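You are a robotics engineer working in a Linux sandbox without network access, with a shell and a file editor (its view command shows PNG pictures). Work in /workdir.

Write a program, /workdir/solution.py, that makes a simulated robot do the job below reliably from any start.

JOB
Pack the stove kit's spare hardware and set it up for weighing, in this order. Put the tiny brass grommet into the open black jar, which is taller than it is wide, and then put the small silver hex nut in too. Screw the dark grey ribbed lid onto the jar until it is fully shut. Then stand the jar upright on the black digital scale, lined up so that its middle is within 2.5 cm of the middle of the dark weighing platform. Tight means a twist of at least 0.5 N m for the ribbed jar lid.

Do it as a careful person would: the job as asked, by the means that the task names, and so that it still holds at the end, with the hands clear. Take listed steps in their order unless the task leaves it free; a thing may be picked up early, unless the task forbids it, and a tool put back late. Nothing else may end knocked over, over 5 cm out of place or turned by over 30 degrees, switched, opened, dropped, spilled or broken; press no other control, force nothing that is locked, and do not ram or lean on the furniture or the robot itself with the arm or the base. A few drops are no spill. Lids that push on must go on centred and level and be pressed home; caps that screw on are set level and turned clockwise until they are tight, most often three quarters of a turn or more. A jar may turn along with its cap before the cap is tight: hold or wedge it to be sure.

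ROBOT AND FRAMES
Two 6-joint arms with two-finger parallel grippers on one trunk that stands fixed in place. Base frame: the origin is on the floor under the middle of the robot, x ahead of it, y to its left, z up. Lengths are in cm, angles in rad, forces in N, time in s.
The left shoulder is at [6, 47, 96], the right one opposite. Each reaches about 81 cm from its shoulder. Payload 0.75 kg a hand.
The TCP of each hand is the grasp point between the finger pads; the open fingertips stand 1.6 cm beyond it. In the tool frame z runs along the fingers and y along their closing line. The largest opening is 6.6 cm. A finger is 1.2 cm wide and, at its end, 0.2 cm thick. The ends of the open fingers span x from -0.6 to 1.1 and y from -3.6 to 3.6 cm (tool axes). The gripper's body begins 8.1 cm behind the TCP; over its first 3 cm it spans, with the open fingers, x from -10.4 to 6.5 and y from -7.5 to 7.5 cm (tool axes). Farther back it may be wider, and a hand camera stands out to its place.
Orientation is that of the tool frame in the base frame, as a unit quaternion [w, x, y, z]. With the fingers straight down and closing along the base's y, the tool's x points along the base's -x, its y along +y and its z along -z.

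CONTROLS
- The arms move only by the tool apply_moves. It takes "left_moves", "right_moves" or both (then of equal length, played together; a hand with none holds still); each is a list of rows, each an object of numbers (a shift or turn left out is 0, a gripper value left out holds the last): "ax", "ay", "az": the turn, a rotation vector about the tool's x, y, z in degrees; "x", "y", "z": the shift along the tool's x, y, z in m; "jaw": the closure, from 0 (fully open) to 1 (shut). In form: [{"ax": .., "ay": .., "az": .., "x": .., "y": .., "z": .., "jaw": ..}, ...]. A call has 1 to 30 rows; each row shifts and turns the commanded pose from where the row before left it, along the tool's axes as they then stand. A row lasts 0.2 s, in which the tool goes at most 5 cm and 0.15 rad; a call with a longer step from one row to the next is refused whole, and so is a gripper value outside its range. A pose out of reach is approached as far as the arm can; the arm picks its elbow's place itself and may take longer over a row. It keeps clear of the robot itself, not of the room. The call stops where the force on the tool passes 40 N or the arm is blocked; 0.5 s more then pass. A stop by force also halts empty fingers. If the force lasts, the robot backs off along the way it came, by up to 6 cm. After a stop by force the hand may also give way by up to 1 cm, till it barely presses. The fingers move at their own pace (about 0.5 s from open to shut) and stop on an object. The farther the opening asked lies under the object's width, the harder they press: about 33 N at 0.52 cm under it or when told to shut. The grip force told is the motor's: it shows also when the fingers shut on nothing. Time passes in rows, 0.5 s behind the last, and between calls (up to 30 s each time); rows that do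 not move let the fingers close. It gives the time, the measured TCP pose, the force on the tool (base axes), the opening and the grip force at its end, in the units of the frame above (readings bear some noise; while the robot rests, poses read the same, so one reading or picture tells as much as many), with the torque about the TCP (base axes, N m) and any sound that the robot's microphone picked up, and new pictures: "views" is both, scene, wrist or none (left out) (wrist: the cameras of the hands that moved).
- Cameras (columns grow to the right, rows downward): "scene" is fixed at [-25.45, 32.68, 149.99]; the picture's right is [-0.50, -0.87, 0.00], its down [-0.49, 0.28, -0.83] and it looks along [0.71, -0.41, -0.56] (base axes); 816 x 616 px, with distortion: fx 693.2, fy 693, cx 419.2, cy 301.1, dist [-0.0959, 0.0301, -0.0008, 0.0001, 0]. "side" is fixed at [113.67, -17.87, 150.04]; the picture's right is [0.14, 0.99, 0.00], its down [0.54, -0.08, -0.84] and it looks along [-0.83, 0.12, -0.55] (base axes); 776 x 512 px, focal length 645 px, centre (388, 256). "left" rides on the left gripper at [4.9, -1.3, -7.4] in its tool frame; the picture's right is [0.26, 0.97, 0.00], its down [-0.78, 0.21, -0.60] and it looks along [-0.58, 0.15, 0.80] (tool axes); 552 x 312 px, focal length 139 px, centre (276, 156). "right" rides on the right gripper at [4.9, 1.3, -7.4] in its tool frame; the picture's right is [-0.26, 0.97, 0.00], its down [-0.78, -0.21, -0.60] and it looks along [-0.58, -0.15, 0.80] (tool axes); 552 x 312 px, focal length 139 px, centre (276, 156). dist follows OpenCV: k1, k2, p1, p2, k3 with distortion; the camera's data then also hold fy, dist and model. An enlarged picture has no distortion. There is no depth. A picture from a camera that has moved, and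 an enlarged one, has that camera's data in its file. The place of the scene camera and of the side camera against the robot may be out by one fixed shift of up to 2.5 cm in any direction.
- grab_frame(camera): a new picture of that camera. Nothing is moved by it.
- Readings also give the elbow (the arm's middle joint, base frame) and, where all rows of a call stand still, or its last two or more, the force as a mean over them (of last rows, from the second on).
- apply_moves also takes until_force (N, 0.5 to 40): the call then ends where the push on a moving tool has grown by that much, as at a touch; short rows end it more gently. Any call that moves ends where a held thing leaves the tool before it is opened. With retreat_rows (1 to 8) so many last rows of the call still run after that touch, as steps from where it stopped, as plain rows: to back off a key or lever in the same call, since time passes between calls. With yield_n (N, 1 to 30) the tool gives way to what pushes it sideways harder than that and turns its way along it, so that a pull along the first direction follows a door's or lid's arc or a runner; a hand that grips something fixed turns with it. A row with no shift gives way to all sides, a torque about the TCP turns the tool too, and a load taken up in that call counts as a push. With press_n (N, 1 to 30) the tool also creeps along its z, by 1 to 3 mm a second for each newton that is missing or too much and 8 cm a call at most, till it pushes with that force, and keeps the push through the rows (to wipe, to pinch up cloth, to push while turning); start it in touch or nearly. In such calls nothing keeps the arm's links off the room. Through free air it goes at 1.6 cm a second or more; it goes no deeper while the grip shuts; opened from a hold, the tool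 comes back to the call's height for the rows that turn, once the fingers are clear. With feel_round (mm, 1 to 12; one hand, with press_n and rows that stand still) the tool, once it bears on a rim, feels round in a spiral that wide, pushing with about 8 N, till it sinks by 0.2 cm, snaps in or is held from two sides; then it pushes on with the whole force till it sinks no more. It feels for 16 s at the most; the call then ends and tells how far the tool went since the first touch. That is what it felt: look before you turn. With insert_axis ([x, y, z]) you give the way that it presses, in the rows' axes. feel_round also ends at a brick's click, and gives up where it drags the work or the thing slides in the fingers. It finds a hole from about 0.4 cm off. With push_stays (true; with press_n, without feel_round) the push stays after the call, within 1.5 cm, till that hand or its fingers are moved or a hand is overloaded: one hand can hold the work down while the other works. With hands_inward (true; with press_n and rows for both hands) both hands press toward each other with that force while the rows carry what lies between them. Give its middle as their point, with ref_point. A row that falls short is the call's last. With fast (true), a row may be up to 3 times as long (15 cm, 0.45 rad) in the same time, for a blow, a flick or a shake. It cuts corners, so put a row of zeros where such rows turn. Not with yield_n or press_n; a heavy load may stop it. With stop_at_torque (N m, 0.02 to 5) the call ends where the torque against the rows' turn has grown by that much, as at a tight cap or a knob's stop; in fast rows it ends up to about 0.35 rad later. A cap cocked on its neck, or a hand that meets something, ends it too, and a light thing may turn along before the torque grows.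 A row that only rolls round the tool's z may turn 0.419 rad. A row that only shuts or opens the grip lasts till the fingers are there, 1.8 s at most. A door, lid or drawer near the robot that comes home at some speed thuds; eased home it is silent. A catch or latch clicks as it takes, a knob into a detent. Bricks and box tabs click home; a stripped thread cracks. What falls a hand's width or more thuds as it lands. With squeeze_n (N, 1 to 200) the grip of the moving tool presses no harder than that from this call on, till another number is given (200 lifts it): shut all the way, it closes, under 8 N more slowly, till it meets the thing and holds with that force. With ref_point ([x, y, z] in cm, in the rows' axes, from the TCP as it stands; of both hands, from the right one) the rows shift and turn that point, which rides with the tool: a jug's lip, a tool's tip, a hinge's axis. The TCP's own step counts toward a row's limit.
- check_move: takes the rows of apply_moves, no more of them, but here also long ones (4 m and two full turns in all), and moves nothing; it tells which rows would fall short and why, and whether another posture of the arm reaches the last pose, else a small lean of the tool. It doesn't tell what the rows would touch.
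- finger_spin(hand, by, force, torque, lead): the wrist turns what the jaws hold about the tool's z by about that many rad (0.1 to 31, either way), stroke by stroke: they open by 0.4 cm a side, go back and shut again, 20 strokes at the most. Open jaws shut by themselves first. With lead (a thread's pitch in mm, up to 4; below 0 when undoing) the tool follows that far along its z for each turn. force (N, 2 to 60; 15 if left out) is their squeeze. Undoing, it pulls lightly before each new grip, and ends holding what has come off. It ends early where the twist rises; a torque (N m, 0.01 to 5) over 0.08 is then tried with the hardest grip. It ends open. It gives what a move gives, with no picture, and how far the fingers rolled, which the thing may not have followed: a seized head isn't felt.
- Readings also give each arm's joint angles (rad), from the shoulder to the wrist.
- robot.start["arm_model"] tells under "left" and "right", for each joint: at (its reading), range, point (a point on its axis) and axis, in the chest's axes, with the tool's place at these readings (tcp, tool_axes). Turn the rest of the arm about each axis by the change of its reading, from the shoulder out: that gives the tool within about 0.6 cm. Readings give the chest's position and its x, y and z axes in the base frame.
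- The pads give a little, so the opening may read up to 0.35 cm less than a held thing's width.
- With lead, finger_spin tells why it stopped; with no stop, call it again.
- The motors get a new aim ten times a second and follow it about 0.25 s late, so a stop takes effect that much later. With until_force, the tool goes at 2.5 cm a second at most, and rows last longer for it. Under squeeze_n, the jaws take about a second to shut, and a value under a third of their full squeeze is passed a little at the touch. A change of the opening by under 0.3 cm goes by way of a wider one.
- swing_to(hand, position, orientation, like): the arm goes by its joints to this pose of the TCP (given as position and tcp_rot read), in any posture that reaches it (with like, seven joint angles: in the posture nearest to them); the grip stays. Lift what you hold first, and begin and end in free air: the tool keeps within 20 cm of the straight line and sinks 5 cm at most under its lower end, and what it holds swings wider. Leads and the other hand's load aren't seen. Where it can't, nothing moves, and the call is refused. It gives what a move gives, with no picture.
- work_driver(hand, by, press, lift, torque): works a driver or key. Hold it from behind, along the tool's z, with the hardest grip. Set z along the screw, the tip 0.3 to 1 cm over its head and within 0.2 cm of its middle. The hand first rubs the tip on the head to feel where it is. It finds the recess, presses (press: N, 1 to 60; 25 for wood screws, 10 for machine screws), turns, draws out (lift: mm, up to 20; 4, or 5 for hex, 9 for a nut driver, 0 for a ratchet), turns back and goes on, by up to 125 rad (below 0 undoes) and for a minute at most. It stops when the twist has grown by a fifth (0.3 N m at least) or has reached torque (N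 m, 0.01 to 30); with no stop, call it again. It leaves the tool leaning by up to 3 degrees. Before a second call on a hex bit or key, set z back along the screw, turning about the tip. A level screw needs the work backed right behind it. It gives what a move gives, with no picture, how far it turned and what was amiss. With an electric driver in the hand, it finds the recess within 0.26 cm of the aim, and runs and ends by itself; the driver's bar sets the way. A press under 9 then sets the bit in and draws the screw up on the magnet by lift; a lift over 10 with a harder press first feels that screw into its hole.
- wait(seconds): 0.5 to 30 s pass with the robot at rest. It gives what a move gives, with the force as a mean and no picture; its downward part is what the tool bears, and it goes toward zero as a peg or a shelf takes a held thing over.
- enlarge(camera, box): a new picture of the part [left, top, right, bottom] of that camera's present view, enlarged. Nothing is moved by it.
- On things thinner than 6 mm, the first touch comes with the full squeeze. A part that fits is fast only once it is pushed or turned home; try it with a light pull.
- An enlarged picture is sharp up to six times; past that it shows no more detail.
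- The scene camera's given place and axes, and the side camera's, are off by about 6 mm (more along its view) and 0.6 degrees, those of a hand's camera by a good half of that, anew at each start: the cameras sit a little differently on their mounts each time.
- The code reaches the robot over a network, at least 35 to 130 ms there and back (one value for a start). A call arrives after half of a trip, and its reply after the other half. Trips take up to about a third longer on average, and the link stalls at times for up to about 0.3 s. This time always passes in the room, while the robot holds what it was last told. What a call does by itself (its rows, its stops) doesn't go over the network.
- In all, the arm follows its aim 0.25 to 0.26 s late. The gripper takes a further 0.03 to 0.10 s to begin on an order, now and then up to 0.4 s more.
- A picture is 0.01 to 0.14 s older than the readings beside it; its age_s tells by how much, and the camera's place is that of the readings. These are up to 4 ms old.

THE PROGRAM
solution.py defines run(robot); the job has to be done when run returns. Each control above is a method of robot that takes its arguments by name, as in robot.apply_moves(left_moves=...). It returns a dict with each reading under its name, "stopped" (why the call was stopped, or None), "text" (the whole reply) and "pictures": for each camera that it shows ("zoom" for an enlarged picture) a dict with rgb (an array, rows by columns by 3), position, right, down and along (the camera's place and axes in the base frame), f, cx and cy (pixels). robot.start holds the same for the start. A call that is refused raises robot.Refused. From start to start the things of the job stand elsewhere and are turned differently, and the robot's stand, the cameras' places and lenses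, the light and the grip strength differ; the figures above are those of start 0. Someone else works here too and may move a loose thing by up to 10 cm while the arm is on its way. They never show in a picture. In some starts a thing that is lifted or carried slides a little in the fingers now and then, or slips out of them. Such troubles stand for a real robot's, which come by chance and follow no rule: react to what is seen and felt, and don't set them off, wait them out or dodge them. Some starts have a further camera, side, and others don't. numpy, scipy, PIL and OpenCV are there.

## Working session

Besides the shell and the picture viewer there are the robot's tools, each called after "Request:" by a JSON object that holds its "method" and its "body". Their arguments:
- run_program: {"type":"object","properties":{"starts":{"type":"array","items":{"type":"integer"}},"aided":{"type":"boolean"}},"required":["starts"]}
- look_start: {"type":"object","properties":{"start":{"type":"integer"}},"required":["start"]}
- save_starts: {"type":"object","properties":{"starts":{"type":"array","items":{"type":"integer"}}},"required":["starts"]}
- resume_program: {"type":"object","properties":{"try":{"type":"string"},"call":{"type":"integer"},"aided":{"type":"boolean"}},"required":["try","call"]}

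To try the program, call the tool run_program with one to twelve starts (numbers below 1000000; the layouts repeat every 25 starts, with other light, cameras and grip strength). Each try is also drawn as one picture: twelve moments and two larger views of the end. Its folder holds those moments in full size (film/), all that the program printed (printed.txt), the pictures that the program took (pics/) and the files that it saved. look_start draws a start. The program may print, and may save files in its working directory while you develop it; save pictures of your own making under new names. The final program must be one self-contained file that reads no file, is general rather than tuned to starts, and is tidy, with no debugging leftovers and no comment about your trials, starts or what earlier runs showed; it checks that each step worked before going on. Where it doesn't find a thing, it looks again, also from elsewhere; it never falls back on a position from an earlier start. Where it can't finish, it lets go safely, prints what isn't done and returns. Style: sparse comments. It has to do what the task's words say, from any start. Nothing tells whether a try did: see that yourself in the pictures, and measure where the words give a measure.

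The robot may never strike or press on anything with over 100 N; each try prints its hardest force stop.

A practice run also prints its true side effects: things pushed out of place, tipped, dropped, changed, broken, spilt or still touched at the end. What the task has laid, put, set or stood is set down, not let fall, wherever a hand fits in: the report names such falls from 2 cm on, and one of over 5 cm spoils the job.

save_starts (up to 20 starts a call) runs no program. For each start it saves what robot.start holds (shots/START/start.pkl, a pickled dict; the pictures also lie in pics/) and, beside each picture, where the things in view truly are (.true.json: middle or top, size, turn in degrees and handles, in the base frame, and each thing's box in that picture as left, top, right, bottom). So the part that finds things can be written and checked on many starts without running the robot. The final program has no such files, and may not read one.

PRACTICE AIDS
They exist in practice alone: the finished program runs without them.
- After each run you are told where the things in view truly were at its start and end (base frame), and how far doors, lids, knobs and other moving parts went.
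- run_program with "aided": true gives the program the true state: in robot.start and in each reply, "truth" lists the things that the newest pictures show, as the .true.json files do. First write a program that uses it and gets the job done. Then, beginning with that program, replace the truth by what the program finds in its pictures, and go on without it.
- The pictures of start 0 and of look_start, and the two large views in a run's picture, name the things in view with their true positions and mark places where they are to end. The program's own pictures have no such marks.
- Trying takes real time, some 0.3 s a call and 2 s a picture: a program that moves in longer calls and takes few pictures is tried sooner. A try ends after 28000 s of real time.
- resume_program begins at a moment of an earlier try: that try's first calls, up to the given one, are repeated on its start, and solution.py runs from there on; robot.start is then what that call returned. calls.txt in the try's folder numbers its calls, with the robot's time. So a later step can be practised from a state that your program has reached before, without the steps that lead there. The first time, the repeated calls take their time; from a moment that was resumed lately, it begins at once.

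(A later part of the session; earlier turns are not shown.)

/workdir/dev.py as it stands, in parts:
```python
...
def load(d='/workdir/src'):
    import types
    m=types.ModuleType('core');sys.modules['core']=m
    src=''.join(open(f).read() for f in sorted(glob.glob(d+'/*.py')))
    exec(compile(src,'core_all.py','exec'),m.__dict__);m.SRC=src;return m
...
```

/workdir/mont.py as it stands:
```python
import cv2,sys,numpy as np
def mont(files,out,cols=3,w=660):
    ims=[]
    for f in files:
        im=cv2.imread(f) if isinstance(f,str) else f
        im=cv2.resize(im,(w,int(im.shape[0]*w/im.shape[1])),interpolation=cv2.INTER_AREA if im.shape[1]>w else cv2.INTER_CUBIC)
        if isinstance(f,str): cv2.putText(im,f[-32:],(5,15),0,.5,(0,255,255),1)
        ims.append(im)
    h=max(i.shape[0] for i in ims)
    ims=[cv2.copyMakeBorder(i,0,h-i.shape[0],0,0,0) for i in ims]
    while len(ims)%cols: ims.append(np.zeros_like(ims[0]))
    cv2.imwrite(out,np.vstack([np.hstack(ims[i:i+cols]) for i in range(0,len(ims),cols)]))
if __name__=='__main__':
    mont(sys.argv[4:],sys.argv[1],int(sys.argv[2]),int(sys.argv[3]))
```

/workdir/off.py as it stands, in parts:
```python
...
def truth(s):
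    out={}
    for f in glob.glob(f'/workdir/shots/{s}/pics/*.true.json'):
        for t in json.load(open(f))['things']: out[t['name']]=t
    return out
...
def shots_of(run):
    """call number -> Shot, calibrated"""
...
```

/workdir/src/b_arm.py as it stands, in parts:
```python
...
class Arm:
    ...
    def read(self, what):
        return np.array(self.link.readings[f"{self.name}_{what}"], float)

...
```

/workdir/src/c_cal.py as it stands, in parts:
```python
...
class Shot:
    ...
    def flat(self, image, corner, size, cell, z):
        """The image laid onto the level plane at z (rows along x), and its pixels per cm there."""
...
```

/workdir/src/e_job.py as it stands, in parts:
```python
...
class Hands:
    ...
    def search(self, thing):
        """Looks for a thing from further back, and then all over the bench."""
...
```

```bash
cd /workdir && cat src/f_run.py; cat stub.py; cat solution.py; cat dev.py; cat drop.py
```

```text
class Job(Hands):
    """The steps of the job."""

    # Heights over the bench of the lid's lower edge as it rests on the thread, and of the turning fingertips.
    SEAT, TURNING = 6.4, 7.1
    # Twists in N m beyond the wrist's friction: the one aimed at, and the one that will do if the jar slips first.
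    TIGHT, TIGHT_ENOUGH = 0.7, 0.6

    def __init__(self, robot):
        super().__init__(robot)
        self.grommet, self.nut, self.lid, self.jar, self.closed = the_things()
        self.scale, self.turned, self.holder = Scale(), 0.0, None

    def survey(self):
        self.calibrate()
        self.loose = [self.grommet, self.nut, self.lid, self.jar]
        for thing in self.loose:
            thing.p = thing.candidates(self.shots, self.bench)[0][0]
        if not self.scale.find(self.shots, self.bench):
            raise Trouble("the scale wasn't found")

    def over_jar(self, arm, distance, roll=0.0):
        """Measures the jar with the camera looking into its mouth, the fingertips beside it."""
        def plan():
            for tilt in np.arange(0, 0.6, 0.03):
                R = facing(arm.bearing(self.jar.p) + roll, tilt, arm.bearing(self.jar.p))
                p = self.jar.p + self.jar.height * UP - R @ [4.6, 0, distance]
                if arm.stretch(p, R) <= self.REACH:
                    break
            return p, R

        self.hover(arm, self.jar, plan)

    def into_jar(self, arm):
        """Takes a held part down into the jar's mouth, as far as the fingers fit, and lets it go there."""
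        jar, part = self.jar, arm.load.thing
        self.over_jar(arm, 5)
        self.check_load(arm)
        p, R = self.grip_pose(jar.p, self.lean_for(arm, jar.p, jar.height + 0.8), jar.height + 0.8)
        arm.move(self.in_reach(arm, p + 1.5 * UP, R), (p, R), pace=2)
        arm.settle(0.1)
        self.confirm(arm, jar)
        self.check_load(arm)
        arm.move((p + (3.7 - 0.9 * arm.opening) * R[:, 2], R), pace=0.7, free=False)
        if arm.miss()[0][2] < -0.8:
            raise Trouble("the fingers didn't get into the jar")
        self.confirm(arm, jar)
        self.let_go(arm, arm.opening + 0.45)
        arm.send([{}] * 3)
        if arm.jaws(0.3, 5) > 0.55:
            raise Trouble(f"the {part.name} is still between the fingers")
        arm.move(self.in_reach(arm, p - 1.5 * R[:, 2], R), pace=1, free=False)

    def put_in(self, part):
        jar = self.jar
        self.bring(jar, lambda p: self.nearest(p).distance(p) - 57)
        arm = min(self.arms, key=lambda arm: max(3 * (arm.distance(jar.p) - 57), min(arm.distance(part.p) - 63, 0)))
        self.bring(part, lambda p: arm.distance(p) - 63)
        self.pick(arm, part)
        try:
            self.into_jar(arm)
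            self.over_jar(arm, 8)
            missed = self.spot(arm, part)
        except Trouble as trouble:
            if arm.holding or gap(arm.pose[0], jar.p) > 6:
                raise
            print(f"Trouble: {trouble}.")
            self.recover()
            missed = self.search(part)
        if missed:
            raise Trouble(f"the {part.name} lies on the bench")
        self.loose.remove(part)

    def off_both_hands(self, p):
        """How far a place is from where one hand can turn the lid while the other holds the jar."""
        near, far = sorted(arm.distance(p) for arm in self.arms)
        return max(near - 53, far - 72.2)

    def lid_is_level(self, arm, yaw):
        """Measures the lid on the jar from above, with bare bench behind it, and notes its place."""
        jar, R = self.closed, facing(np.sign(yaw) * np.pi / 2)
        arm.move(*(self.in_reach(arm, *self.grip_pose(jar.p, axes, 10.3, 0)) for axes in (arm.goal[1], R)), pace=1.5)
        shot = self.close_up(self.shot(arm), jar.cloud + jar.p, 1.5)
        p, share = jar.measure(shot, jar.p)
        if share > 0.5:
            jar.p = p
        top, face = jar.p + jar.height * UP, rings((2.78, 0))
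        values, share = shot.trace(lambda v: [top + v[:3] + face @ rot([v[3], v[4], 0]).T], (1, 0, -1),
                                   [0.5, 0.5, 0.3, 0.15, 0.15], 0.4, shot.fingers())
        if share < 0.6 or np.hypot(*values[3:]) > 0.08:
            return False
        jar.p = jar.p + np.r_[values[:2], 0]
        return True

    def lower_lid(self, arm):
        """Brings the held lid level over the jar and down onto its thread; tells whether it got there."""
        jar, load = self.jar, arm.load
        self.over_jar(arm, 6, swing_and_yaw(load.axes.T)[1])
        self.check_load(arm)
        if self.off_both_hands(jar.p) > 1:
            raise Trouble("the jar has been moved away")
        shot = self.shot(arm)
        if not load.remeasure(self.close_up(shot, load.cloud(shot), 1.3)):
            raise Trouble("the lid isn't seen between the fingers")
        p, R = load.pose(jar.p + (jar.height + 0.4) * UP)
        arm.move(self.in_reach(arm, p + 3 * UP, R), self.in_reach(arm, p + UP, R), pace=1.5)
        arm.settle(0.2, 2)
        arm.move((p, R), pace=0.5)
        arm.settle(0.06)
        return abs(self.lower(arm, jar.p + self.SEAT * UP, 1.0)) < 0.6

    def set_lid(self):
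        lid, jar = self.lid, self.jar
        self.bring(jar, self.off_both_hands)
        arm = self.nearest(jar.p)
        self.bring(lid, lambda p: arm.distance(p) - 62)
        self.pick(arm, lid)
        origin = lid.p
        for _ in range(4):
            if self.lower_lid(arm):
                self.let_go(arm, OPEN)
                self.closed.p = jar.p
                if self.lid_is_level(arm, arm.bearing(jar.p)):
                    self.loose = [self.closed]
                    return
                print("Trouble: the lid doesn't sit level.")
                lid.p = self.closed.p + self.SEAT * UP
                try:
                    self.take(arm, lid, *self.poise(arm, lid, facing(arm.bearing(jar.p))))
                    arm.load.origin = origin
                finally:
                    lid.p = jar.p
        raise Trouble("the lid doesn't go onto the jar")

    def holding_pose(self, holder, place, back, height, tilt=1.265):
        R = facing(holder.bearing(place), tilt)
        return place - R @ TIP - back * heading(holder.bearing(place)) + height * UP, R

    def hold_jar(self, holder):
        """Takes the jar from the side, low enough to leave the lid free."""
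        place = self.closed.p
        start = self.holding_pose(holder, place, 12, 16, 1.53)
        holder.jaws(OPEN)
        self.holder = holder, holder.aim
        holder.swing(holder.solve(*start, np.array([holder.bearing(place) * holder.axes[0, 2], 0.1, 2.2, 0, -0.7, 0])))
        holder.move(self.holding_pose(holder, place, 6.5, 6), pace=2.5)
        holder.settle(0.2, 3)
        shot = self.close_up(self.shot(holder), self.closed.cloud + place, 1.4)
        shift, share = shot.trace(lambda v: [self.closed.cloud + place + v], self.jar.mix, [0.4] * 3, 0.9, shot.fingers())
        if share < 0.3:
            raise Trouble("the holding hand doesn't see the jar")
        place = place + shift
        holder.move(self.holding_pose(holder, place, 3.5, 4.55), pace=1.5)
        holder.settle(0.15, 4)
        holder.move(self.holding_pose(holder, place, -0.65, 4.55), pace=1.2, free=False)
        holder.settle(0.2, 2)
        if not self.closed.grip.width[0] < holder.jaws(0) < self.closed.grip.width[1]:
            raise Trouble("the jar isn't held")

    def leave_jar(self):
        """Takes the turning hand and then the holding hand off the jar."""
        holder, parked = self.holder
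        self.other(holder).jaws(OPEN)
        self.rise(self.other(holder))
        holder.jaws(OPEN)
        if np.abs(holder.joints - parked).max() > 0.2:
            p, R = holder.goal
            if p[2] < self.bench + 12:
                holder.move((p - 5.5 * heading(holder.bearing(p)) + UP, R), pace=1.5, free=False)
                holder.move(self.holding_pose(holder, np.r_[p[:2], self.bench], 10, 16, 1.53), pace=2.5)
            holder.swing(parked)
        self.holder = None

    def recover(self):
        if self.holder:
            self.leave_jar()
        super().recover()

    def turn_lid(self, arm, yaw):
        """Turns the lid clockwise in short strokes, which keep clear of the holding fingers, till it is tight."""
        own = arm.bearing(self.closed.p)
        yaw = own + np.clip(wrap(yaw - own), -2.25, 2.7)

        def pose(angle, lift):
            return self.grip_pose(self.closed.p, facing(yaw + angle), self.TURNING + lift, 0)

        way_in, drag = [pose(0.15, 1.5)], None
        for _ in range(14):
            arm.move(*way_in, pose(0.15, 0), pace=1.2)
            arm.settle(0.15, 3)
            if not self.lid.grip.width[0] < arm.jaws(0) < self.lid.grip.width[1]:
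                raise Trouble("the lid wasn't gripped for turning")
            twists = []
            for angle in np.linspace(0, -0.65, 5):
                arm.move(pose(angle, -0.3), pace=1, free=False)
                twists.append(arm.read("moment")[2] - (drag or 0))
                self.turned += 0.16
                slipping = len(twists) > 1 and 0.35 < twists[-2] > twists[-1] - 0.05
                if twists[-1] > self.TIGHT or slipping:
                    if max(twists) < self.TIGHT_ENOUGH:
                        raise Trouble("the jar slips in the holding hand")
                    return
            drag = np.clip(np.median(twists), 0, 0.2) if drag is None else drag
            arm.jaws(6.3)
            way_in = [pose(-0.65, 0.55), pose(0.15, 0.55)]
        raise Trouble("the lid turns without getting tight")

    def tighten(self):
        jar = self.closed
        arm = self.nearest(jar.p)
        self.hover(arm, jar, lambda: self.grip_pose(jar.p, facing(arm.bearing(jar.p)), 11, 0))
        self.bring(jar, self.off_both_hands)
        arm = self.nearest(jar.p)
        holder = self.other(arm)
        yaw = holder.bearing(jar.p)
        self.travel(arm, *self.in_reach(arm, *self.grip_pose(jar.p, facing(yaw), 10.3, 0)))
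        self.hold_jar(holder)
        if not self.lid_is_level(arm, yaw):
            raise Trouble("the lid isn't level on the held jar")
        self.turn_lid(arm, yaw)
        self.leave_jar()
        if not self.lid_is_level(arm, yaw) or self.turned < 2:
            raise Trouble("the lid has jammed askew")

    def look_at_scale(self):
        """Finds the scale anew; gives the place where the jar stands on it, or None."""
        scale = self.scale
        arm = self.nearest(scale.p)
        for back, height in ((11, 15), (17, 21)):
            R = facing(arm.bearing(scale.p), 0.3)
            self.travel(arm, *self.in_reach(arm, scale.p - back * heading(arm.bearing(scale.p)) + height * UP, R))
            shot = self.shot(arm)
            if scale.find([shot], self.bench):
                return scale.place_of(shot, self.closed)
        shots = []
        for arm in self.arms:
            for view in self.VIEWS[1:4]:
                self.view(arm, *view)
                shots.append(self.shot(arm))
        if not scale.find(shots, self.bench):
            raise Lost("the scale wasn't found")
        raise Trouble("the scale isn't where it was")

    def onto_scale(self, standing):
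        """Takes the jar from the bench, or from where it is standing on the scale, to the platform's middle."""
        jar, scale = self.closed, self.scale
        arm = self.nearest(scale.p)

        def orient():
            R = self.lean_for(arm, scale.p, jar.grip.height + jar.leeway - 1)
            if R is None:
                raise Trouble("the scale is out of reach")
            return rot(UP * (arm.bearing(jar.p) - arm.bearing(scale.p))) @ R

        if standing is None:
            self.bring(jar, lambda p: arm.distance(p) - max(arm.distance(scale.p), 60))
            self.pick(arm, jar, orient)
            self.carry(arm, np.r_[(scale.p - 16 * heading(scale.yaw))[:2], self.bench])
        else:
            jar.p = standing
            self.travel(arm, *self.in_reach(arm, *self.grip_pose(jar.p, orient(), jar.height + 2)))
            self.take(arm, jar, *self.poise(arm, jar, orient()))
        self.carry(arm, scale.p)
        shot = self.shot(arm)
        if not scale.is_clear(shot, arm.load.cloud(shot)):
            raise Trouble("the platform isn't under the jar")
        self.set_down(arm, scale.p)

    def weigh(self):
        for _ in range(4):
            standing = self.look_at_scale()
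            if standing is not None and gap(standing, self.scale.p) < 1.5:
                return
            self.onto_scale(standing)
        raise Trouble("the jar doesn't stay in the platform's middle")

    def stand_clear(self):
        for arm in self.arms:
            self.park(arm)


def attempt(job, step):
    """Tries a step several times, and makes the hands safe after each failure."""
    for _ in range(8):
        try:
            step()
            return True
        except FAILURES as trouble:
            print(f"Trouble: {trouble}.")
            for _ in range(3):
                try:
                    job.recover()
                    break
                except FAILURES as further:
                    print(f"Trouble: {further}.")
            if isinstance(trouble, Lost):
                break
    return False


def run(robot):
    job = Job(robot)
    steps = [("looking over the bench", job.survey),
             ("putting the grommet into the jar", lambda: job.put_in(job.grommet)),
             ("putting the nut into the jar", lambda: job.put_in(job.nut)),
             ("setting the lid on", job.set_lid),
             ("screwing the lid tight", job.tighten),
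             ("standing the jar on the scale", job.weigh)]
    while steps and attempt(job, steps[0][1]):
        steps.pop(0)
    attempt(job, job.stand_clear)
    print("Not done: " + "; ".join(name for name, _ in steps) + "." if steps else "The job is done.")
import sys; sys.path.insert(0,'/workdir')
import dev
def run(robot): dev.run(robot)
import sys; sys.path.insert(0,'/workdir')
import dev,drop
def run(robot): dev.run(robot,hook=drop.hook)
import pickle,time,sys,glob,os,numpy as np,traceback
np.set_printoptions(precision=2,suppress=True,linewidth=220)
def load(d='/workdir/src'):
    import types
    m=types.ModuleType('core');sys.modules['core']=m
    src=''.join(open(f).read() for f in sorted(glob.glob(d+'/*.py')))
    exec(compile(src,'core_all.py','exec'),m.__dict__);m.SRC=src;return m
class Spy:
    def __init__(s,robot):
        s._r=robot;s.start=robot.start;s.Refused=robot.Refused;s.log=[];s.base=0;s.out=open('out.txt','w',buffering=1);s.truth={}
    def note(s,*a): print('#',*[round(float(x),3) if isinstance(x,(float,np.floating)) else x for x in a],file=s.out)
    def __getattr__(s,n):
        def f(**k):
            try: r=getattr(s._r,n)(**k)
            except s.Refused as e: print('REFUSED',n,e,file=s.out);raise
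            s.log.append(dict(n=n,k=k,r=r))
            h='left' if 'left_moves' in k or k.get('hand')=='left' else 'right'
            if 'left_position' in r:
                ex=[l for l in r['text'].split('\n') if not l.startswith(('left_','right_','chest','time_s','stops so far','left joints','right joints'))]
                o={a:b for a,b in k.items() if 'moves' not in a and a not in('position','orientation','like','hand','squeeze_n')}
                print(s.base+len(s.log),r['time_s'],n[:5],h[0],len(k.get(h+'_moves',[])),o or '',r[h+'_position'],'F',r[h+'_ft_force'],'M',r[h+'_moment'][2],'w',r[h+'_gripper_width'],r[h+'_grip_force'],*(['!!']+ex if ex else []),file=s.out)
            elif 'truth' in r and n=='grab_frame':
                T=r['truth'];T=T.get('things',T) if isinstance(T,dict) else T
                print(s.base+len(s.log),'truth',*[(t['name'][-4:],t['centre'],t['yaw'],t['tilt']) for t in T if t['name'] in('ribbed jar lid','black parts jar','nut','brass grommet')],file=s.out)
            return r
        return f
    def save(s,**extra): pickle.dump((s.start,s.log,extra),open('log.pkl','wb'))
def checkpoint(job,name):
    spy=job.link.robot;rd=job.link.readings;job.link.robot=None;job.link.readings=None
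    spy.note('CHECKPOINT',name,'call',spy.base+len(spy.log),'time',rd['time_s'])
    pickle.dump((job,spy.base+len(spy.log),rd),open('cp_%s.pkl'%name,'wb'));job.link.robot=spy;job.link.readings=rd
def restore(spy,path):
    job,n,rd=pickle.load(open(path,'rb'));spy.base=n;job.link.robot=spy
    job.link.readings=spy.start if 'left_position' in spy.start else rd
    return job
def instrument(C,spy):
    def brief(x):
        if isinstance(x,(C.Arm,C.Thing)): return x.name
        if isinstance(x,np.ndarray): return str(x) if x.ndim==1 else 'R(yaw %.2f tilt %.2f)'%(C.swing_and_yaw(x)[1],np.linalg.norm(C.swing_and_yaw(x)[0])) if x.shape==(3,3) else ''
        if isinstance(x,(float,np.floating)): return '%.3f'%x
        if isinstance(x,(tuple,list)): return '('+' '.join(map(brief,x))+')'
        return str(x) if isinstance(x,(int,bool,str,np.bool_)) else ''
    def after(cls,name,say):
        f=getattr(cls,name)
        def g(self,*a,**k):
            r=f(self,*a,**k);say(self,a,r);return r
        setattr(cls,name,g)
    def before(cls,name):
        f=getattr(cls,name)
        def g(self,*a,**k):
            spy.note('>>',name,*map(brief,a));return f(self,*a,**k)
        setattr(cls,name,g)
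    after(C.Shot,'trace',lambda s,a,r:spy.note('trace',spy.base+len(spy.log),np.array2string(r[0],precision=3),r[1]))
    after(C.Thing,'candidates',lambda s,a,r:spy.note('cand',s.name,*['%s %.2f'%(p[:2],c) for p,c in r[:2]]))
    after(C.Scale,'find',lambda s,a,r:spy.note('scale',r,s.p,s.yaw))
    after(C.Scale,'is_clear',lambda s,a,r:spy.note('clear',r))
    after(C.Scale,'place_of',lambda s,a,r:spy.note('standing',r))
    after(C.Hands,'lower',lambda s,a,r:spy.note('lowered',r))
    after(C.Arm,'move',lambda s,a,r:spy.note('  miss',*s.miss(),'h',s.pose[0][2]-spy.job.bench,'q5',s.joints[4]))
    after(C.Arm,'settle',lambda s,a,r:spy.note('  settled',*s.miss()))
    for n in [n for n,f in vars(C.Job).items() if callable(f) and n[0]!='_' and n not in('holding_pose','off_both_hands')]+['pick','search','carry','set_down','bring','confirm','take','lower']: before(C.Job,n)
    def say(*a): print(*a);spy.note('PRINT',*a)
    C.print=say
def run(robot,resume=None,skip=0,hook=None):
    C=load();spy=Spy(robot);instrument(C,spy);t0=time.time()
    open('core_all.py','w').write(C.SRC)
    Job=C.Job;count=[0];attempt=C.attempt
    def make(robot):
        C.Job=Job;spy.job=restore(spy,resume) if resume else Job(robot);return spy.job
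    C.Job=make
    def att(job,step):
        count[0]+=1
        if count[0]<=skip: return True
        ok=attempt(job,step)
        if ok and count[0]<7: checkpoint(job,str(count[0]))
        return ok
    C.attempt=att
    if hook: hook(C,spy)
    try: C.run(spy)
    except Exception: traceback.print_exc(file=spy.out);traceback.print_exc()
    finally:
        spy.note('real',time.time()-t0);spy.save(fix=[a.fix for a in spy.job.arms],z=spy.job.bench)
import numpy as np
def hook(C,spy,names=('grommet','nut','lid','jar','closed jar'),seed=0):
    rng=np.random.default_rng(int(abs(spy.start['left_position'][0]*1000+spy.start['pictures']['left']['rgb'].sum()))%100000+seed)
    due={n:int(rng.choice([2,3,3,3,4])) for n in names};send=C.Arm.send
    def g(arm,rows,**o):
        n=arm.load.thing.name if arm.load else None
        if n in due and 'jaw' not in rows[0]:
            due[n]-=1
            if due[n]==0:
                del due[n];k=int(rng.integers(2,max(3,min(len(rows),29))))
                send(arm,rows[:k],**o);spy.note('FORCED DROP',n,'row',k,'of',len(rows),arm.load.foot(*arm.pose))
                w=arm.opening
                arm.link.call('apply_moves',**{arm.name+'_moves':[{'jaw':float(max(0,1-(w+.6)/6.6))},{},{},{}]})
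                arm.link.call('apply_moves',**{arm.name+'_moves':[{'jaw':1.},{}]})
                arm.resume();raise C.Trouble('forced drop')
        return send(arm,rows,**o)
    C.Arm.send=g
```

```bash
cd /workdir && cat off.py; echo ----; cat t_nut.py; echo ----; cat ed.py; echo ----; cat pic.py; echo ---; cat seg.py; echo ---; cat rep.py; ls runs | tail -30
```

```text
import dev,pickle,numpy as np,cv2,glob,json
C=dev.load()
from core import *
class Fake:
    class Refused(Exception): pass
    def __init__(s,start): s.start=start
def replay(run):
    start,log,extra=pickle.load(open(run+'/log.pkl','rb'))
    L=Link(Fake(start));arms=[Arm(L,'left'),Arm(L,'right')]
    shots=[]
    for i,e in enumerate(log):
        r=e['r']
        if 'left_position' in r: L.readings=r
        if e['n'] in('grab_frame','enlarge'):
            a=arms[e['k']['camera']=='right']
            s=Shot(a,r['pictures']['zoom' if e['n']=='enlarge' else a.name]);s.zoom=e['n']=='enlarge';s.n=i+1;shots.append(s)
    return L,arms,shots,extra,log
def truth(s):
    out={}
    for f in glob.glob(f'/workdir/shots/{s}/pics/*.true.json'):
        for t in json.load(open(f))['things']: out[t['name']]=t
    return out
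import re
def shots_of(run):
    """call number -> Shot, calibrated"""
    run=glob.glob('/workdir/runs/'+run)[0]
    start,log,extra=pickle.load(open(run+'/log.pkl','rb'))
    cps=sorted(glob.glob(run+'/cp_*.pkl'))
    if 'arm_model' not in start or not cps:
        cps=re.findall(r"/workdir/runs/[^']*pkl",open(run+'/solution.py').read())
    job=pickle.load(open(cps[0],'rb'))[0]
    first=[i for i,e in enumerate(log) if 'left_position' in e['r'] or 'truth' in e['r']][0]
    base=int(re.search(r'^(\d+) ',open(run+'/out.txt').read(),re.M).group(1))-first-1
    job.link.readings=start;out={}
    for i,e in enumerate(log):
        r=e['r']
        if 'left_position' in r: job.link.readings=r
        if e['n'] in('grab_frame','enlarge') and e['k']['camera'] in('left','right'):
            a=job.arms[e['k']['camera']=='right']
            s=Shot(a,r['pictures']['zoom' if e['n']=='enlarge' else a.name]);s.zoom=e['n']=='enlarge';out[base+i+1]=s
    return job,out
----
import sys,glob,re,pickle,numpy as np
for d in sorted(sum((glob.glob('runs/'+a) for a in sys.argv[1:]),[])):
    L=open(d+'/out.txt').read().split('\n');on=0;o=[]
    for l in L:
        if l.startswith('# >> take'): on=l.split()[4] in('nut','grommet');o.append('|'+l.split()[4][0]) if on else 0;last=None
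        m=re.match(r'(\d+) (\S+) apply (.) (\d+) .* w (\S+) (\S+)',l)
        if on and m:
            w=float(m.group(5))
            if w<2.5:
                if last is None or abs(w-last)>.03: o.append('%.2f'%w)
                if last is not None and (w>last+.3 or w<.3): on=0;o[-1]='' if w>.3 else 'LOST'
                last=w
    print(d[5:],*o)
----
def sub(f,a,b):
    s=open(f).read();assert s.count(a)==1,(f,a,s.count(a));open(f,'w').write(s.replace(a,b))
def between(f,a,b,new):
    s=open(f).read();i=s.index(a);j=s.index(b,i);open(f,'w').write(s[:i]+new+s[j:])
A,B,C,D,E,F=['src/%s.py'%n for n in 'a_base b_arm c_cal d_see e_job f_run'.split()]
----
"""pic.py run n n n ... : pictures of these call numbers (from log.pkl), brightened"""
import sys,pickle,cv2,numpy as np,glob,re
from mont import mont
ims=[];run=None
for a in sys.argv[1:]:
    if not a.isdigit():
        run=glob.glob('runs/'+a)[0];start,log,extra=pickle.load(open(run+'/log.pkl','rb'))
        base=int(re.search(r'^(\d+) ',open(run+'/out.txt').read(),re.M).group(1));first=[i for i,e in enumerate(log) if 'left_position' in e['r'] or 'truth' in e['r']][0];base-=first+1;continue
    e=log[int(a)-base-1];P=e['r']['pictures'];im=list(P.values())[0]['rgb']
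    im=np.clip((im/255.)**.65*255,0,255).astype(np.uint8)[...,::-1].copy();cv2.putText(im,run[5:]+' '+a,(5,15),0,.5,(0,255,255),1);ims.append(im)
mont(ims,'v/a.png',min(3,len(ims)) if len(ims)!=4 else 2,552)
---
"""seg.py run from to : condensed log between call numbers"""
import sys,glob,re
d=glob.glob('runs/'+sys.argv[1])[0];a,b=int(sys.argv[2]),int(sys.argv[3]);n=0;out=[]
for l in open(d+'/out.txt'):
    l=l.rstrip()
    if re.match(r'\d',l): n=int(l.split()[0])
    if not a<=n<=b or '>> bring' in l: continue
    if ' truth ' in l:
        for k in sys.argv[4:] or ('mmet','nut'): l=re.sub(r"\('%s'[^)]*\) ?"%k,'',l)
        l=l.replace("'",'').replace(', ',' ')
    m=re.match(r'(\d+) \S+ (apply|swing) (.) (\d+) .*F (\[.*?\]) M (\S+) w (\S+) (\S+)(.*)',l)
    if m: l='%s%s w%s%s'%(m.group(1),m.group(3),m.group(7),m.group(9));out.append(l);continue
    if l.startswith('#   '): out[-1:]=[(out[-1] if out else '')+' '+re.sub(r'\s+',' ',l[4:])];continue
    out.append(l)
print('\n'.join(out))
---
"""rep.py run-glob : brief of each run"""
import sys,glob,re
for d in sorted(sum((glob.glob('runs/'+a) for a in sys.argv[1:]),[])):
    L=open(d+'/out.txt').read().split('\n');print('==',d,[l for l in L if l.startswith('# real')])
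    tw=[];on=False;last=''
    for l in L:
        if l.startswith('# >> turn_lid'): on=True
        elif l.startswith('# >>'): on=False
        m=re.match(r'(\d+) \S+ apply . 5 .* M (\S+) w 5',l)
        if on and m: tw.append(float(m.group(2)))
        if re.match(r'\d',l): last=l.split()[0]
        if '!!' in l: print('  ',l.split()[0],l.split('!!')[1][:150])
        if 'PRINT' in l or 'Error' in l or '>> search' in l: print('  ',last,l[:150])
    print('   twist',len(tw),tw[-5:],'shares',' '.join('%s:%.2f'%(l.split()[2],float(l.split()[-1])) for l in L if l.startswith('# trace') and float(l.split()[-1])<.8))
023_start40
023_start41
023_start42
023_start44
023_start45
023_start46
023_start47
023_start51
024_start200
024_start201
024_start202
024_start203
024_start204
024_start205
024_start206
024_start207
024_start208
024_start209
024_start210
024_start211
025_start212
025_start213
025_start214
025_start215
025_start216
025_start217
025_start218
025_start219
025_start220
025_start221
```

View /workdir/start0/pics/000_scene.png

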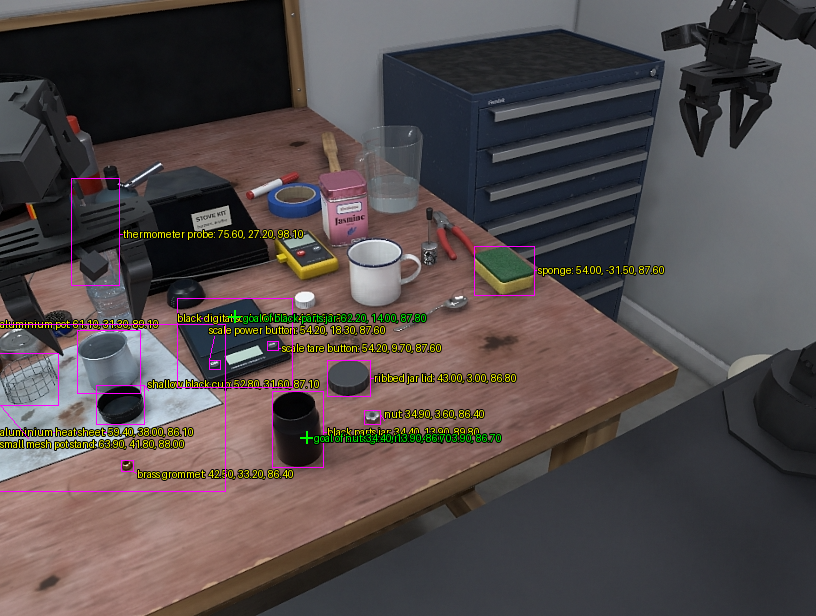

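```bash
cd /workdir && python3 - <<'E'
import off,numpy as np
rows={}
for s in range(25):
    T=off.truth(s)
    for n,t in T.items():
        rows.setdefault(n,[]).append(t)
for n,L in rows.items():
    c=np.array([t.get('centre') or t.get('top') for t in L if t.get('centre') or t.get('top')])
    print(n,len(L),L[0].get('size'),c.min(0),c.max(0))
print(L[0])
E
```

```text
brass grommet 25 [1.4, 1.3, 0.7] [ 24.6 -11.9  86.4] [45.3 39.8 86.4]
black parts jar 25 [5.6, 5.6, 7.6] [ 28.6 -10.6  89.8] [48.9 20.5 89.8]
nut 25 [1.9, 1.6, 0.8] [ 22.5 -16.   86.4] [40.1 18.3 86.4]
scale platform 25 [10.4, 10.4] [ 62.2 -16.   87.8] [67.2 19.  87.8]
shallow black cup 24 [5.6, 5.6, 1.9] [52.8 11.6 87.1] [57.8 36.6 87.1]
scale power button 25 None [ 54.2 -11.7  87.6] [59.2 23.3 87.6]
aluminium pot 23 [6.8, 7.8, 5.9] [61.1 11.3 89.1] [66.1 36.3 89.1]
aluminium heat sheet 23 [37.1, 23.8, 0.2] [59.4 17.9 86.1] [64.4 43.  86.1]
scale tare button 23 None [ 54.2 -20.3  87.6] [59.2 14.7 87.6]
ribbed jar lid 22 [5.6, 5.6, 1.7] [ 43.  -27.   86.8] [48.   8.  86.8]
sponge 20 None [ 54.  -31.5  87.6] [ 59.  -26.5  87.6]
small mesh pot stand 15 [7.1, 5.6, 3.7] [63.9 41.8 88. ] [63.9 46.8 88. ]
black digital scale 21 [12.5, 17.0, 1.8] [60.  -6.  86.9] [65.  19.  86.9]
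thermometer probe 7 [1.0, 1.0, 23.6] [75.6 27.2 98.1] [75.6 32.2 98.1]
clear water bottle 3 [6.6, 6.5, 19.6] [75.2 27.9 95.8] [75.2 32.9 95.8]
flat brown burner 2 [6.5, 6.5, 1.3] [71.5 48.5 86.7] [71.5 53.5 86.7]
teaspoon 6 [14.0, 2.9, 1.4] [ 50.5 -45.   86.7] [ 50.5 -15.   86.7]
enamel mug 6 [11.8, 8.6, 8.0] [ 60. -42.  90.] [ 60. -12.  90.]
white bottle cap 4 [3.1, 3.1, 1.4] [ 64.  -19.5  86.7] [64.   0.5 86.7]
lighter trigger 1 None [51.7 54.  88.1] [51.7 54.  88.1]
green long lighter 1 [22.5, 3.0, 2.0] [51.9 51.3 87. ] [51.9 51.3 87. ]
stopwatch start button 1 None [61.7 54.2 87.8] [61.7 54.2 87.8]
stopwatch reset button 1 None [62.2 56.5 87.8] [62.2 56.5 87.8]
square mesh trivet 1 [8.0, 8.0, 0.2] [59.5 34.5 86.1] [59.5 34.5 86.1]
grey stopwatch 1 [5.8, 7.0, 1.7] [63.5 55.  86.8] [63.5 55.  86.8]
aluminium pot lid 1 [6.7, 6.7, 2.1] [64.5 45.5 87. ] [64.5 45.5 87. ]
braided probe lead 1 None [76.3 26.2 93.7] [76.3 26.2 93.7]
{'name': 'braided probe lead', 'centre': [76.3, 26.2, 93.7], 'corners': [[76.9, 0.0, 87.6], [74.1, 39.1, 94.0], [74.0, 39.0, 92.8], [76.9, 0.0, 87.6]], 'top_z': 112.0, 'box': [188, 198, 260, 301]}
```

```bash
cd /workdir && cat t_drop.py; python3 t_drop.py '025*' | cut -c1-260
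```

```text
import sys,glob,re,pickle,numpy as np
K={'grommet':'brass grommet','nut':'nut','lid':'ribbed jar lid','jar':'black parts jar','closed':'black parts jar'}
for d in sorted(sum((glob.glob('runs/'+a) for a in sys.argv[1:]),[])):
    L=open(d+'/out.txt').read().split('\n');log=pickle.load(open(d+'/log.pkl','rb'))[1];n=0;print('==',d[5:])
    base=0
    def truth(i,name):
        for e in log[i:]:
            T=e['r'].get('truth')
            if T:
                T=T.get('things',T) if isinstance(T,dict) else T
                for t in T:
                    if t['name']==name: return t['centre'],t['tilt']
    for l in L:
        if re.match(r'\d',l): n=int(l.split()[0])
        if 'FORCED' in l: w=l.split()[3];print('  ',n,l[14:],'->',truth(n+5,K[w]),'jar',truth(n+5,K['jar']))
        if 'held thing left' in l and l[0]!='#': print('  ',n,'natural')
== 025_start212
   60 grommet row 5 of 13 [35.06 20.88 97.35] -> ([35.2, 20.7, 86.4], 0) jar ([32.3, 16.9, 89.8], 0)
   114 nut row 4 of 10 [31.12 21.35 97.47] -> ([31.3, 21.4, 86.4], 0) jar ([28.3, 24.4, 89.8], 0)
   257 jar row 3 of 4 [27.26 19.41 88.59] -> ([27.9, 25.1, 89.8], 0) jar ([27.9, 25.1, 89.8], 0)
   309 lid row 6 of 12 [30.09 15.67 97.25] -> ([33.5, 10.7, 86.8], 180) jar ([27.3, 19.4, 89.8], 0)
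== 025_start213
   60 grommet row 2 of 6 [28.98 14.66 93.88] -> ([29.4, 14.6, 86.4], 0) jar ([36.5, 19.3, 89.8], 0)
   110 nut row 3 of 10 [35.81 17.13 97.24] -> ([29.5, 13.9, 86.8], 90) jar ([36.5, 19.3, 89.8], 0)
== 025_start214
   65 grommet row 3 of 9 [38.28 19.13 95.55] -> ([38.5, 19.1, 86.8], 0) jar ([38.6, 19.2, 89.8], 0)
   123 nut row 10 of 11 [38.15 15.05 96.54] -> ([38.4, 15.0, 86.4], 0) jar ([38.6, 19.2, 89.8], 0)
   180 jar row 2 of 4 [33.37 16.45 88.15] -> ([38.4, 19.5, 89.9], 0) jar ([38.4, 19.5, 89.9], 0)
   234 lid row 4 of 6 [43.    2.84 96.79] -> ([42.4, 3.4, 86.8], 0) jar ([33.7, 16.3, 89.8], 0)
   362 closed jar row 5 of 14 [49.75 14.03 90.6 ] -> ([44.6, 16.1, 88.8], 90) jar ([44.6, 16.1, 88.8], 90)
== 025_start215
   59 grommet row 3 of 6 [ 27.   -12.31  96.69] -> ([29.2, -12.9, 86.5], 103) jar ([41.7, -10.6, 89.8], 0)
   119 nut row 11 of 13 [44.01 -8.04 96.43] -> ([44.5, -7.5, 86.4], 0) jar ([41.7, -10.5, 89.8], 0)
== 025_start216
   64 grommet row 8 of 9 [42.66 13.13 94.59] -> ([42.9, 13.3, 86.8], 0) jar ([42.8, 13.2, 89.8], 0)
   123 nut row 8 of 11 [42.76  8.44 96.98] -> ([43.1, 8.6, 86.4], 0) jar ([42.8, 13.2, 89.8], 0)
   178 lid row 7 of 9 [46.14 10.84 97.56] -> ([52.9, 5.1, 87.6], 164) jar ([42.7, 13.3, 89.8], 0)
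== 025_start217
   62 grommet row 3 of 10 [39.94 19.79 97.11] -> ([39.6, 19.3, 86.4], 0) jar ([35.5, 18.9, 89.8], 0)
== 025_start218
   61 grommet row 5 of 6 [38.84 39.57 96.83] -> ([37.8, 40.0, 86.4], 0) jar ([32.6, 18.6, 89.8], 0)
   110 nut row 2 of 6 [39.12 13.91 93.07] -> ([38.5, 14.5, 86.4], 0) jar ([32.6, 18.6, 89.8], 0)
   173 lid row 5 of 11 [33.17 18.25 96.74] -> ([32.1, 19.2, 93.8], 26) jar ([32.6, 18.6, 89.8], 0)
== 025_start219
   62 grommet row 5 of 11 [31.82 17.24 97.32] -> ([31.5, 16.9, 86.4], 0) jar ([28.6, 20.5, 89.8], 0)
   115 natural
== 025_start220
   61 grommet row 8 of 12 [46.97  5.35 97.71] -> ([62.3, -3.7, 86.4], 180) jar ([44.7, 7.5, 89.8], 0)
== 025_start221
   60 grommet row 5 of 13 [40.99 13.48 97.8 ] -> ([31.0, 9.7, 86.4], 0) jar ([43.0, 10.6, 89.8], 0)
   118 nut row 3 of 12 [36.35  9.32 97.71] -> ([38.5, 7.1, 86.4], 0) jar ([43.0, 10.6, 89.8], 0)
   177 lid row 4 of 12 [42.03 10.   97.02] -> ([32.4, 4.7, 86.8], 180) jar ([43.0, 10.6, 89.8], 0)
```

```bash
cd /workdir && python3 t_nut.py '02[0-4]*' | head -70
```

```text
Traceback (most recent call last):
  File "/workdir/t_nut.py", line 3, in <module>
    L=open(d+'/out.txt').read().split('\n');on=0;o=[]
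      ~~~~^^^^^^^^^^^^^^
FileNotFoundError: [Errno 2] No such file or directory: 'runs/020_start1/out.txt'
```

```bash
cd /workdir && python3 - <<'E'
import off,numpy as np
for s in range(25):
    T=off.truth(s)
    j=np.array(T['black parts jar']['centre']);print(s,[round(float(np.hypot(*(np.array(T[n]['centre'])-j)[:2])),1) for n in('nut','brass grommet')],end=' | ')
E
echo; python3 seg.py '024_start200' 55 125 | cut -c1-170 | grep -v '^[0-9]*[lr] w' 
```

```text
0 [10.3, 20.9] | 1 [8.3, 14.8] | 2 [8.4, 17.8] | 3 [6.6, 13.1] | 4 [6.4, 6.6] | 5 [11.4, 10.3] | 6 [13.7, 14.9] | 7 [17.6, 18.7] | 8 [19.7, 8.3] | 9 [10.1, 16.1] | 10 [16.2, 23.8] | 11 [7.4, 22.2] | 12 [6.9, 21.0] | 13 [9.8, 8.6] | 14 [19.5, 7.8] | 15 [17.3, 14.2] | 16 [16.8, 11.5] | 17 [7.8, 12.5] | 18 [7.2, 22.0] | 19 [11.2, 11.6] | 20 [14.5, 18.6] | 21 [15.4, 20.5] | 22 [7.4, 14.4] | 23 [9.7, 8.0] | 24 [7.6, 13.1] | 
# >> into_jar left
# >> over_jar left 5
62 truth ( jar [34.4 13.9 89.8] 111.0 0) ( lid [43.0 3.0 86.8] -90.0 0)
# cand lid [20.2 -3.2] 0.22 [ 21.2 -14.6] 0.08
# cand jar [34.6 13.6] 0.84 [24.2  1.8] 0.17
# trace 63 [-0.006  0.112 -0.03 ] 0.933
65 truth ( jar [34.4 13.9 89.8] 111.0 0) ( lid [43.0 3.0 86.8] -90.0 0)
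# cand lid [53.  16.6] 0.31 [35.6 -7.8] 0.07
# cand jar [34.6 13.8] 0.86 [23.4 -7.8] 0.27
# trace 66 [-0.001 -0.025 -0.084] 1.0
# >> confirm left jar
68 truth ( jar [34.4 13.9 89.8] 111.0 0) ( lid [43.0 3.0 86.8] -90.0 0)
# trace 69 [-0.016  0.015 -0.089] 0.86
# >> confirm left jar
71 truth ( jar [34.4 13.9 89.8] 111.0 0) ( lid [43.0 3.0 86.8] -90.0 0)
# trace 72 [ 0.019 -0.025 -0.113] 0.823
# >> over_jar left 8
79 truth ( jar [34.4 13.9 89.8] 111.0 0) ( lid [43.0 3.0 86.8] -90.0 0)
# cand lid [40. -9.] 0.16 [53.2 16.4] 0.11
# cand jar [34.4 13.8] 0.86 [ 22.6 -18.6] 0.29
# trace 80 [ 0.17  -0.05  -0.081] 1.0
81 truth ( jar [34.4 13.9 89.8] 111.0 0) ( lid [43.0 3.0 86.8] -90.0 0)
# cand lid [39.6 -8.2] 0.16 [53.2 16.4] 0.12
# cand jar [34.4 13.8] 0.86 [ 22.6 -18.6] 0.30
# cand grommet [22.2  2.6] 0.15 [22.2  4.8] 0.03
# CHECKPOINT 2 call 81 time 137.6
# >> put_in nut
# >> pick left nut
84 truth ( jar [34.4 13.9 89.8] 111.0 0) ( lid [43.0 3.0 86.8] -90.0 0)
# cand lid [42.8  3. ] 0.87 [57.8 -8. ] 0.22
# cand jar [34.4 13.4] 0.78 [22.8 -7.6] 0.31
# cand nut [35.   3.4] 0.68 [49.6 -9.2] 0.50
# trace 85 [0.078 0.067 0.005] 1.0
# >> confirm left nut
90 truth ( jar [34.4 13.9 89.8] 111.0 0) ( lid [43.0 3.0 86.8] -90.0 0)
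# trace 91 [0.019 0.09  0.002] 0.905
# >> take left nut [35.29  3.26 87.35] R(yaw -0.78 tilt 0.00)
# >> into_jar left
# >> over_jar left 5
98 truth ( jar [34.4 13.9 89.8] 111.0 0) ( lid [43.0 3.0 86.8] -90.0 0)
# cand lid [53.  16.6] 0.35 [59.4 -6.8] 0.31
# cand jar [34.6 13.8] 0.86 [23.4 -6.8] 0.27
# trace 99 [-0.017 -0.023 -0.131] 1.0
# >> confirm left jar
102 truth ( jar [34.4 13.9 89.8] 111.0 0) ( lid [43.0 3.0 86.8] -90.0 0)
# trace 103 [-0.     0.022 -0.134] 0.859
# >> confirm left jar
105 truth ( jar [34.4 13.9 89.8] 111.0 0) ( lid [43.0 3.0 86.8] -90.0 0)
# trace 106 [ 0.085 -0.024 -0.053] 0.844
# >> over_jar left 8
113 truth ( jar [34.4 13.9 89.8] 111.0 0) ( lid [43.0 3.0 86.8] -90.0 0)
# cand lid [39.4 -8. ] 0.18 [53.  16.4] 0.13
# cand jar [34.4 13.8] 0.84 [ 22.6 -18.4] 0.29
# trace 114 [ 0.149 -0.018 -0.092] 1.0
115 truth ( jar [34.4 13.9 89.8] 111.0 0) ( lid [43.0 3.0 86.8] -90.0 0)
# cand lid [39.4 -8. ] 0.18 [53.  16.4] 0.12
# cand jar [34.4 13.8] 0.84 [ 22.6 -18.4] 0.30
# cand nut [47.8 19.8] 0.17 [ 42.  -15.2] 0.02
# CHECKPOINT 3 call 115 time 176.7
# >> set_lid
# >> pick left lid
118 truth ( jar [34.4 13.9 89.8] 111.0 0) ( lid [43.0 3.0 86.8] -90.0 0)
# cand jar [48.8  9.4] 0.15 [54.  11.8] 0.07
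# cand lid [43.  3.] 0.87 [57.8 -7.8] 0.23
# trace 119 [ 0.206 -0.088 -0.16 ] 0.99
# >> confirm left lid
```

```bash
cd /workdir && python3 pic.py '024_start200' 63 80 114 '024_start203' 80 '025_start213' 116 117
```

```text
(no output)
```

View /workdir/v/a.png

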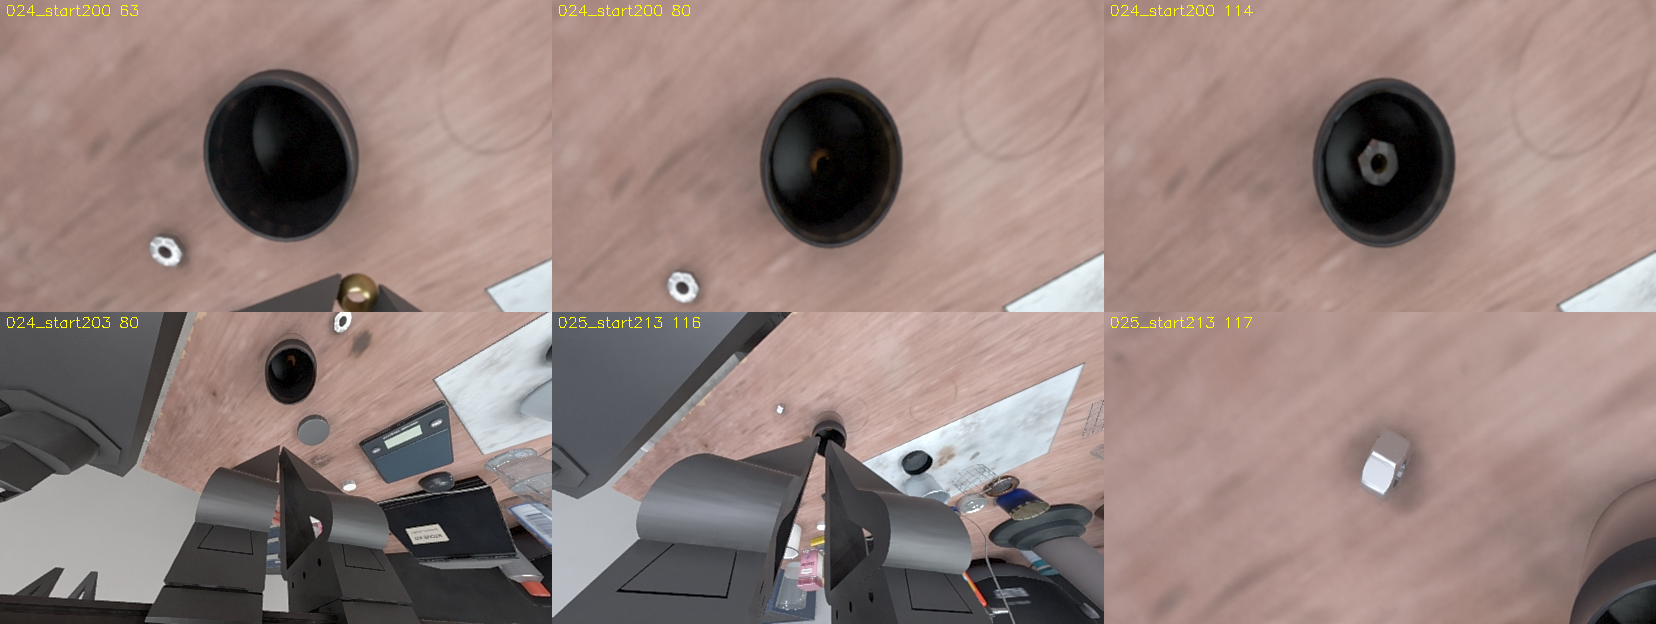

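```bash
cd /workdir && cat > t_floor.py <<'E'
import off,glob,re,pickle,numpy as np,cv2,sys
from core import *
out=[]
for d in sorted(sum((glob.glob('runs/'+a) for a in ['021*','022*','023*','024*','025*']),[])):
    try: job,S=off.shots_of(d[5:])
    except Exception as e: print(d,e);continue
    L=open(d+'/out.txt').read().split('\n');part=None;mode=None
    for l in L:
        if l.startswith('# >> put_in'): part=l.split()[-1]
        if l.startswith('# >>'): mode=l.split()[4] if 'over_jar' in l else None
        if l.startswith('# >> set_lid'): break
        if l.startswith('# cand jar') and mode: p=np.r_[[float(v) for v in re.search(r'\[(.*?)\]',l).group(1).split()],job.bench]
        if l.startswith('# trace') and mode and float(l.split()[-1])>.55:
            n=int(l.split()[2]);v=[float(x) for x in re.search(r'\[(.*?)\]',l).group(1).split()]
            s=S[n];s.arm=None
            out.append((d[5:],part,mode,n,p+[v[0],v[1],0],s))
print(len(out));pickle.dump(out,open('v/floor.pkl','wb'))
E
python3 t_floor.py && cat > t_floor2.py <<'E'
import off,pickle,numpy as np,cv2
from core import *
O=pickle.load(open('v/floor.pkl','rb'))
for key in (('grommet','5'),('grommet','8'),('nut','8')):
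    ims=[]
    for d,part,mode,n,p,s in O:
        if (part,mode)==key:
            im,_=s.flat(s.rgb,p[:2]-3.2,(80,80),0.08,p[2]+0.9)
            ims.append(np.clip((im/255.)**.5*330,0,255).astype(np.uint8)[...,::-1])
    ims=ims[:60];ims+=[ims[0]*0]*(-len(ims)%20)
    g=np.vstack([np.hstack(ims[i:i+20]) for i in range(0,len(ims),20)])
    G=g if key==('grommet','5') else np.vstack([G,np.full((6,1600,3),255,np.uint8),g])
cv2.imwrite('v/a.png',G)
E
python3 t_floor2.py
```

```text
runs/022_start12 [Errno 2] No such file or directory: '/workdir/runs/022_start12/log.pkl'
156
```

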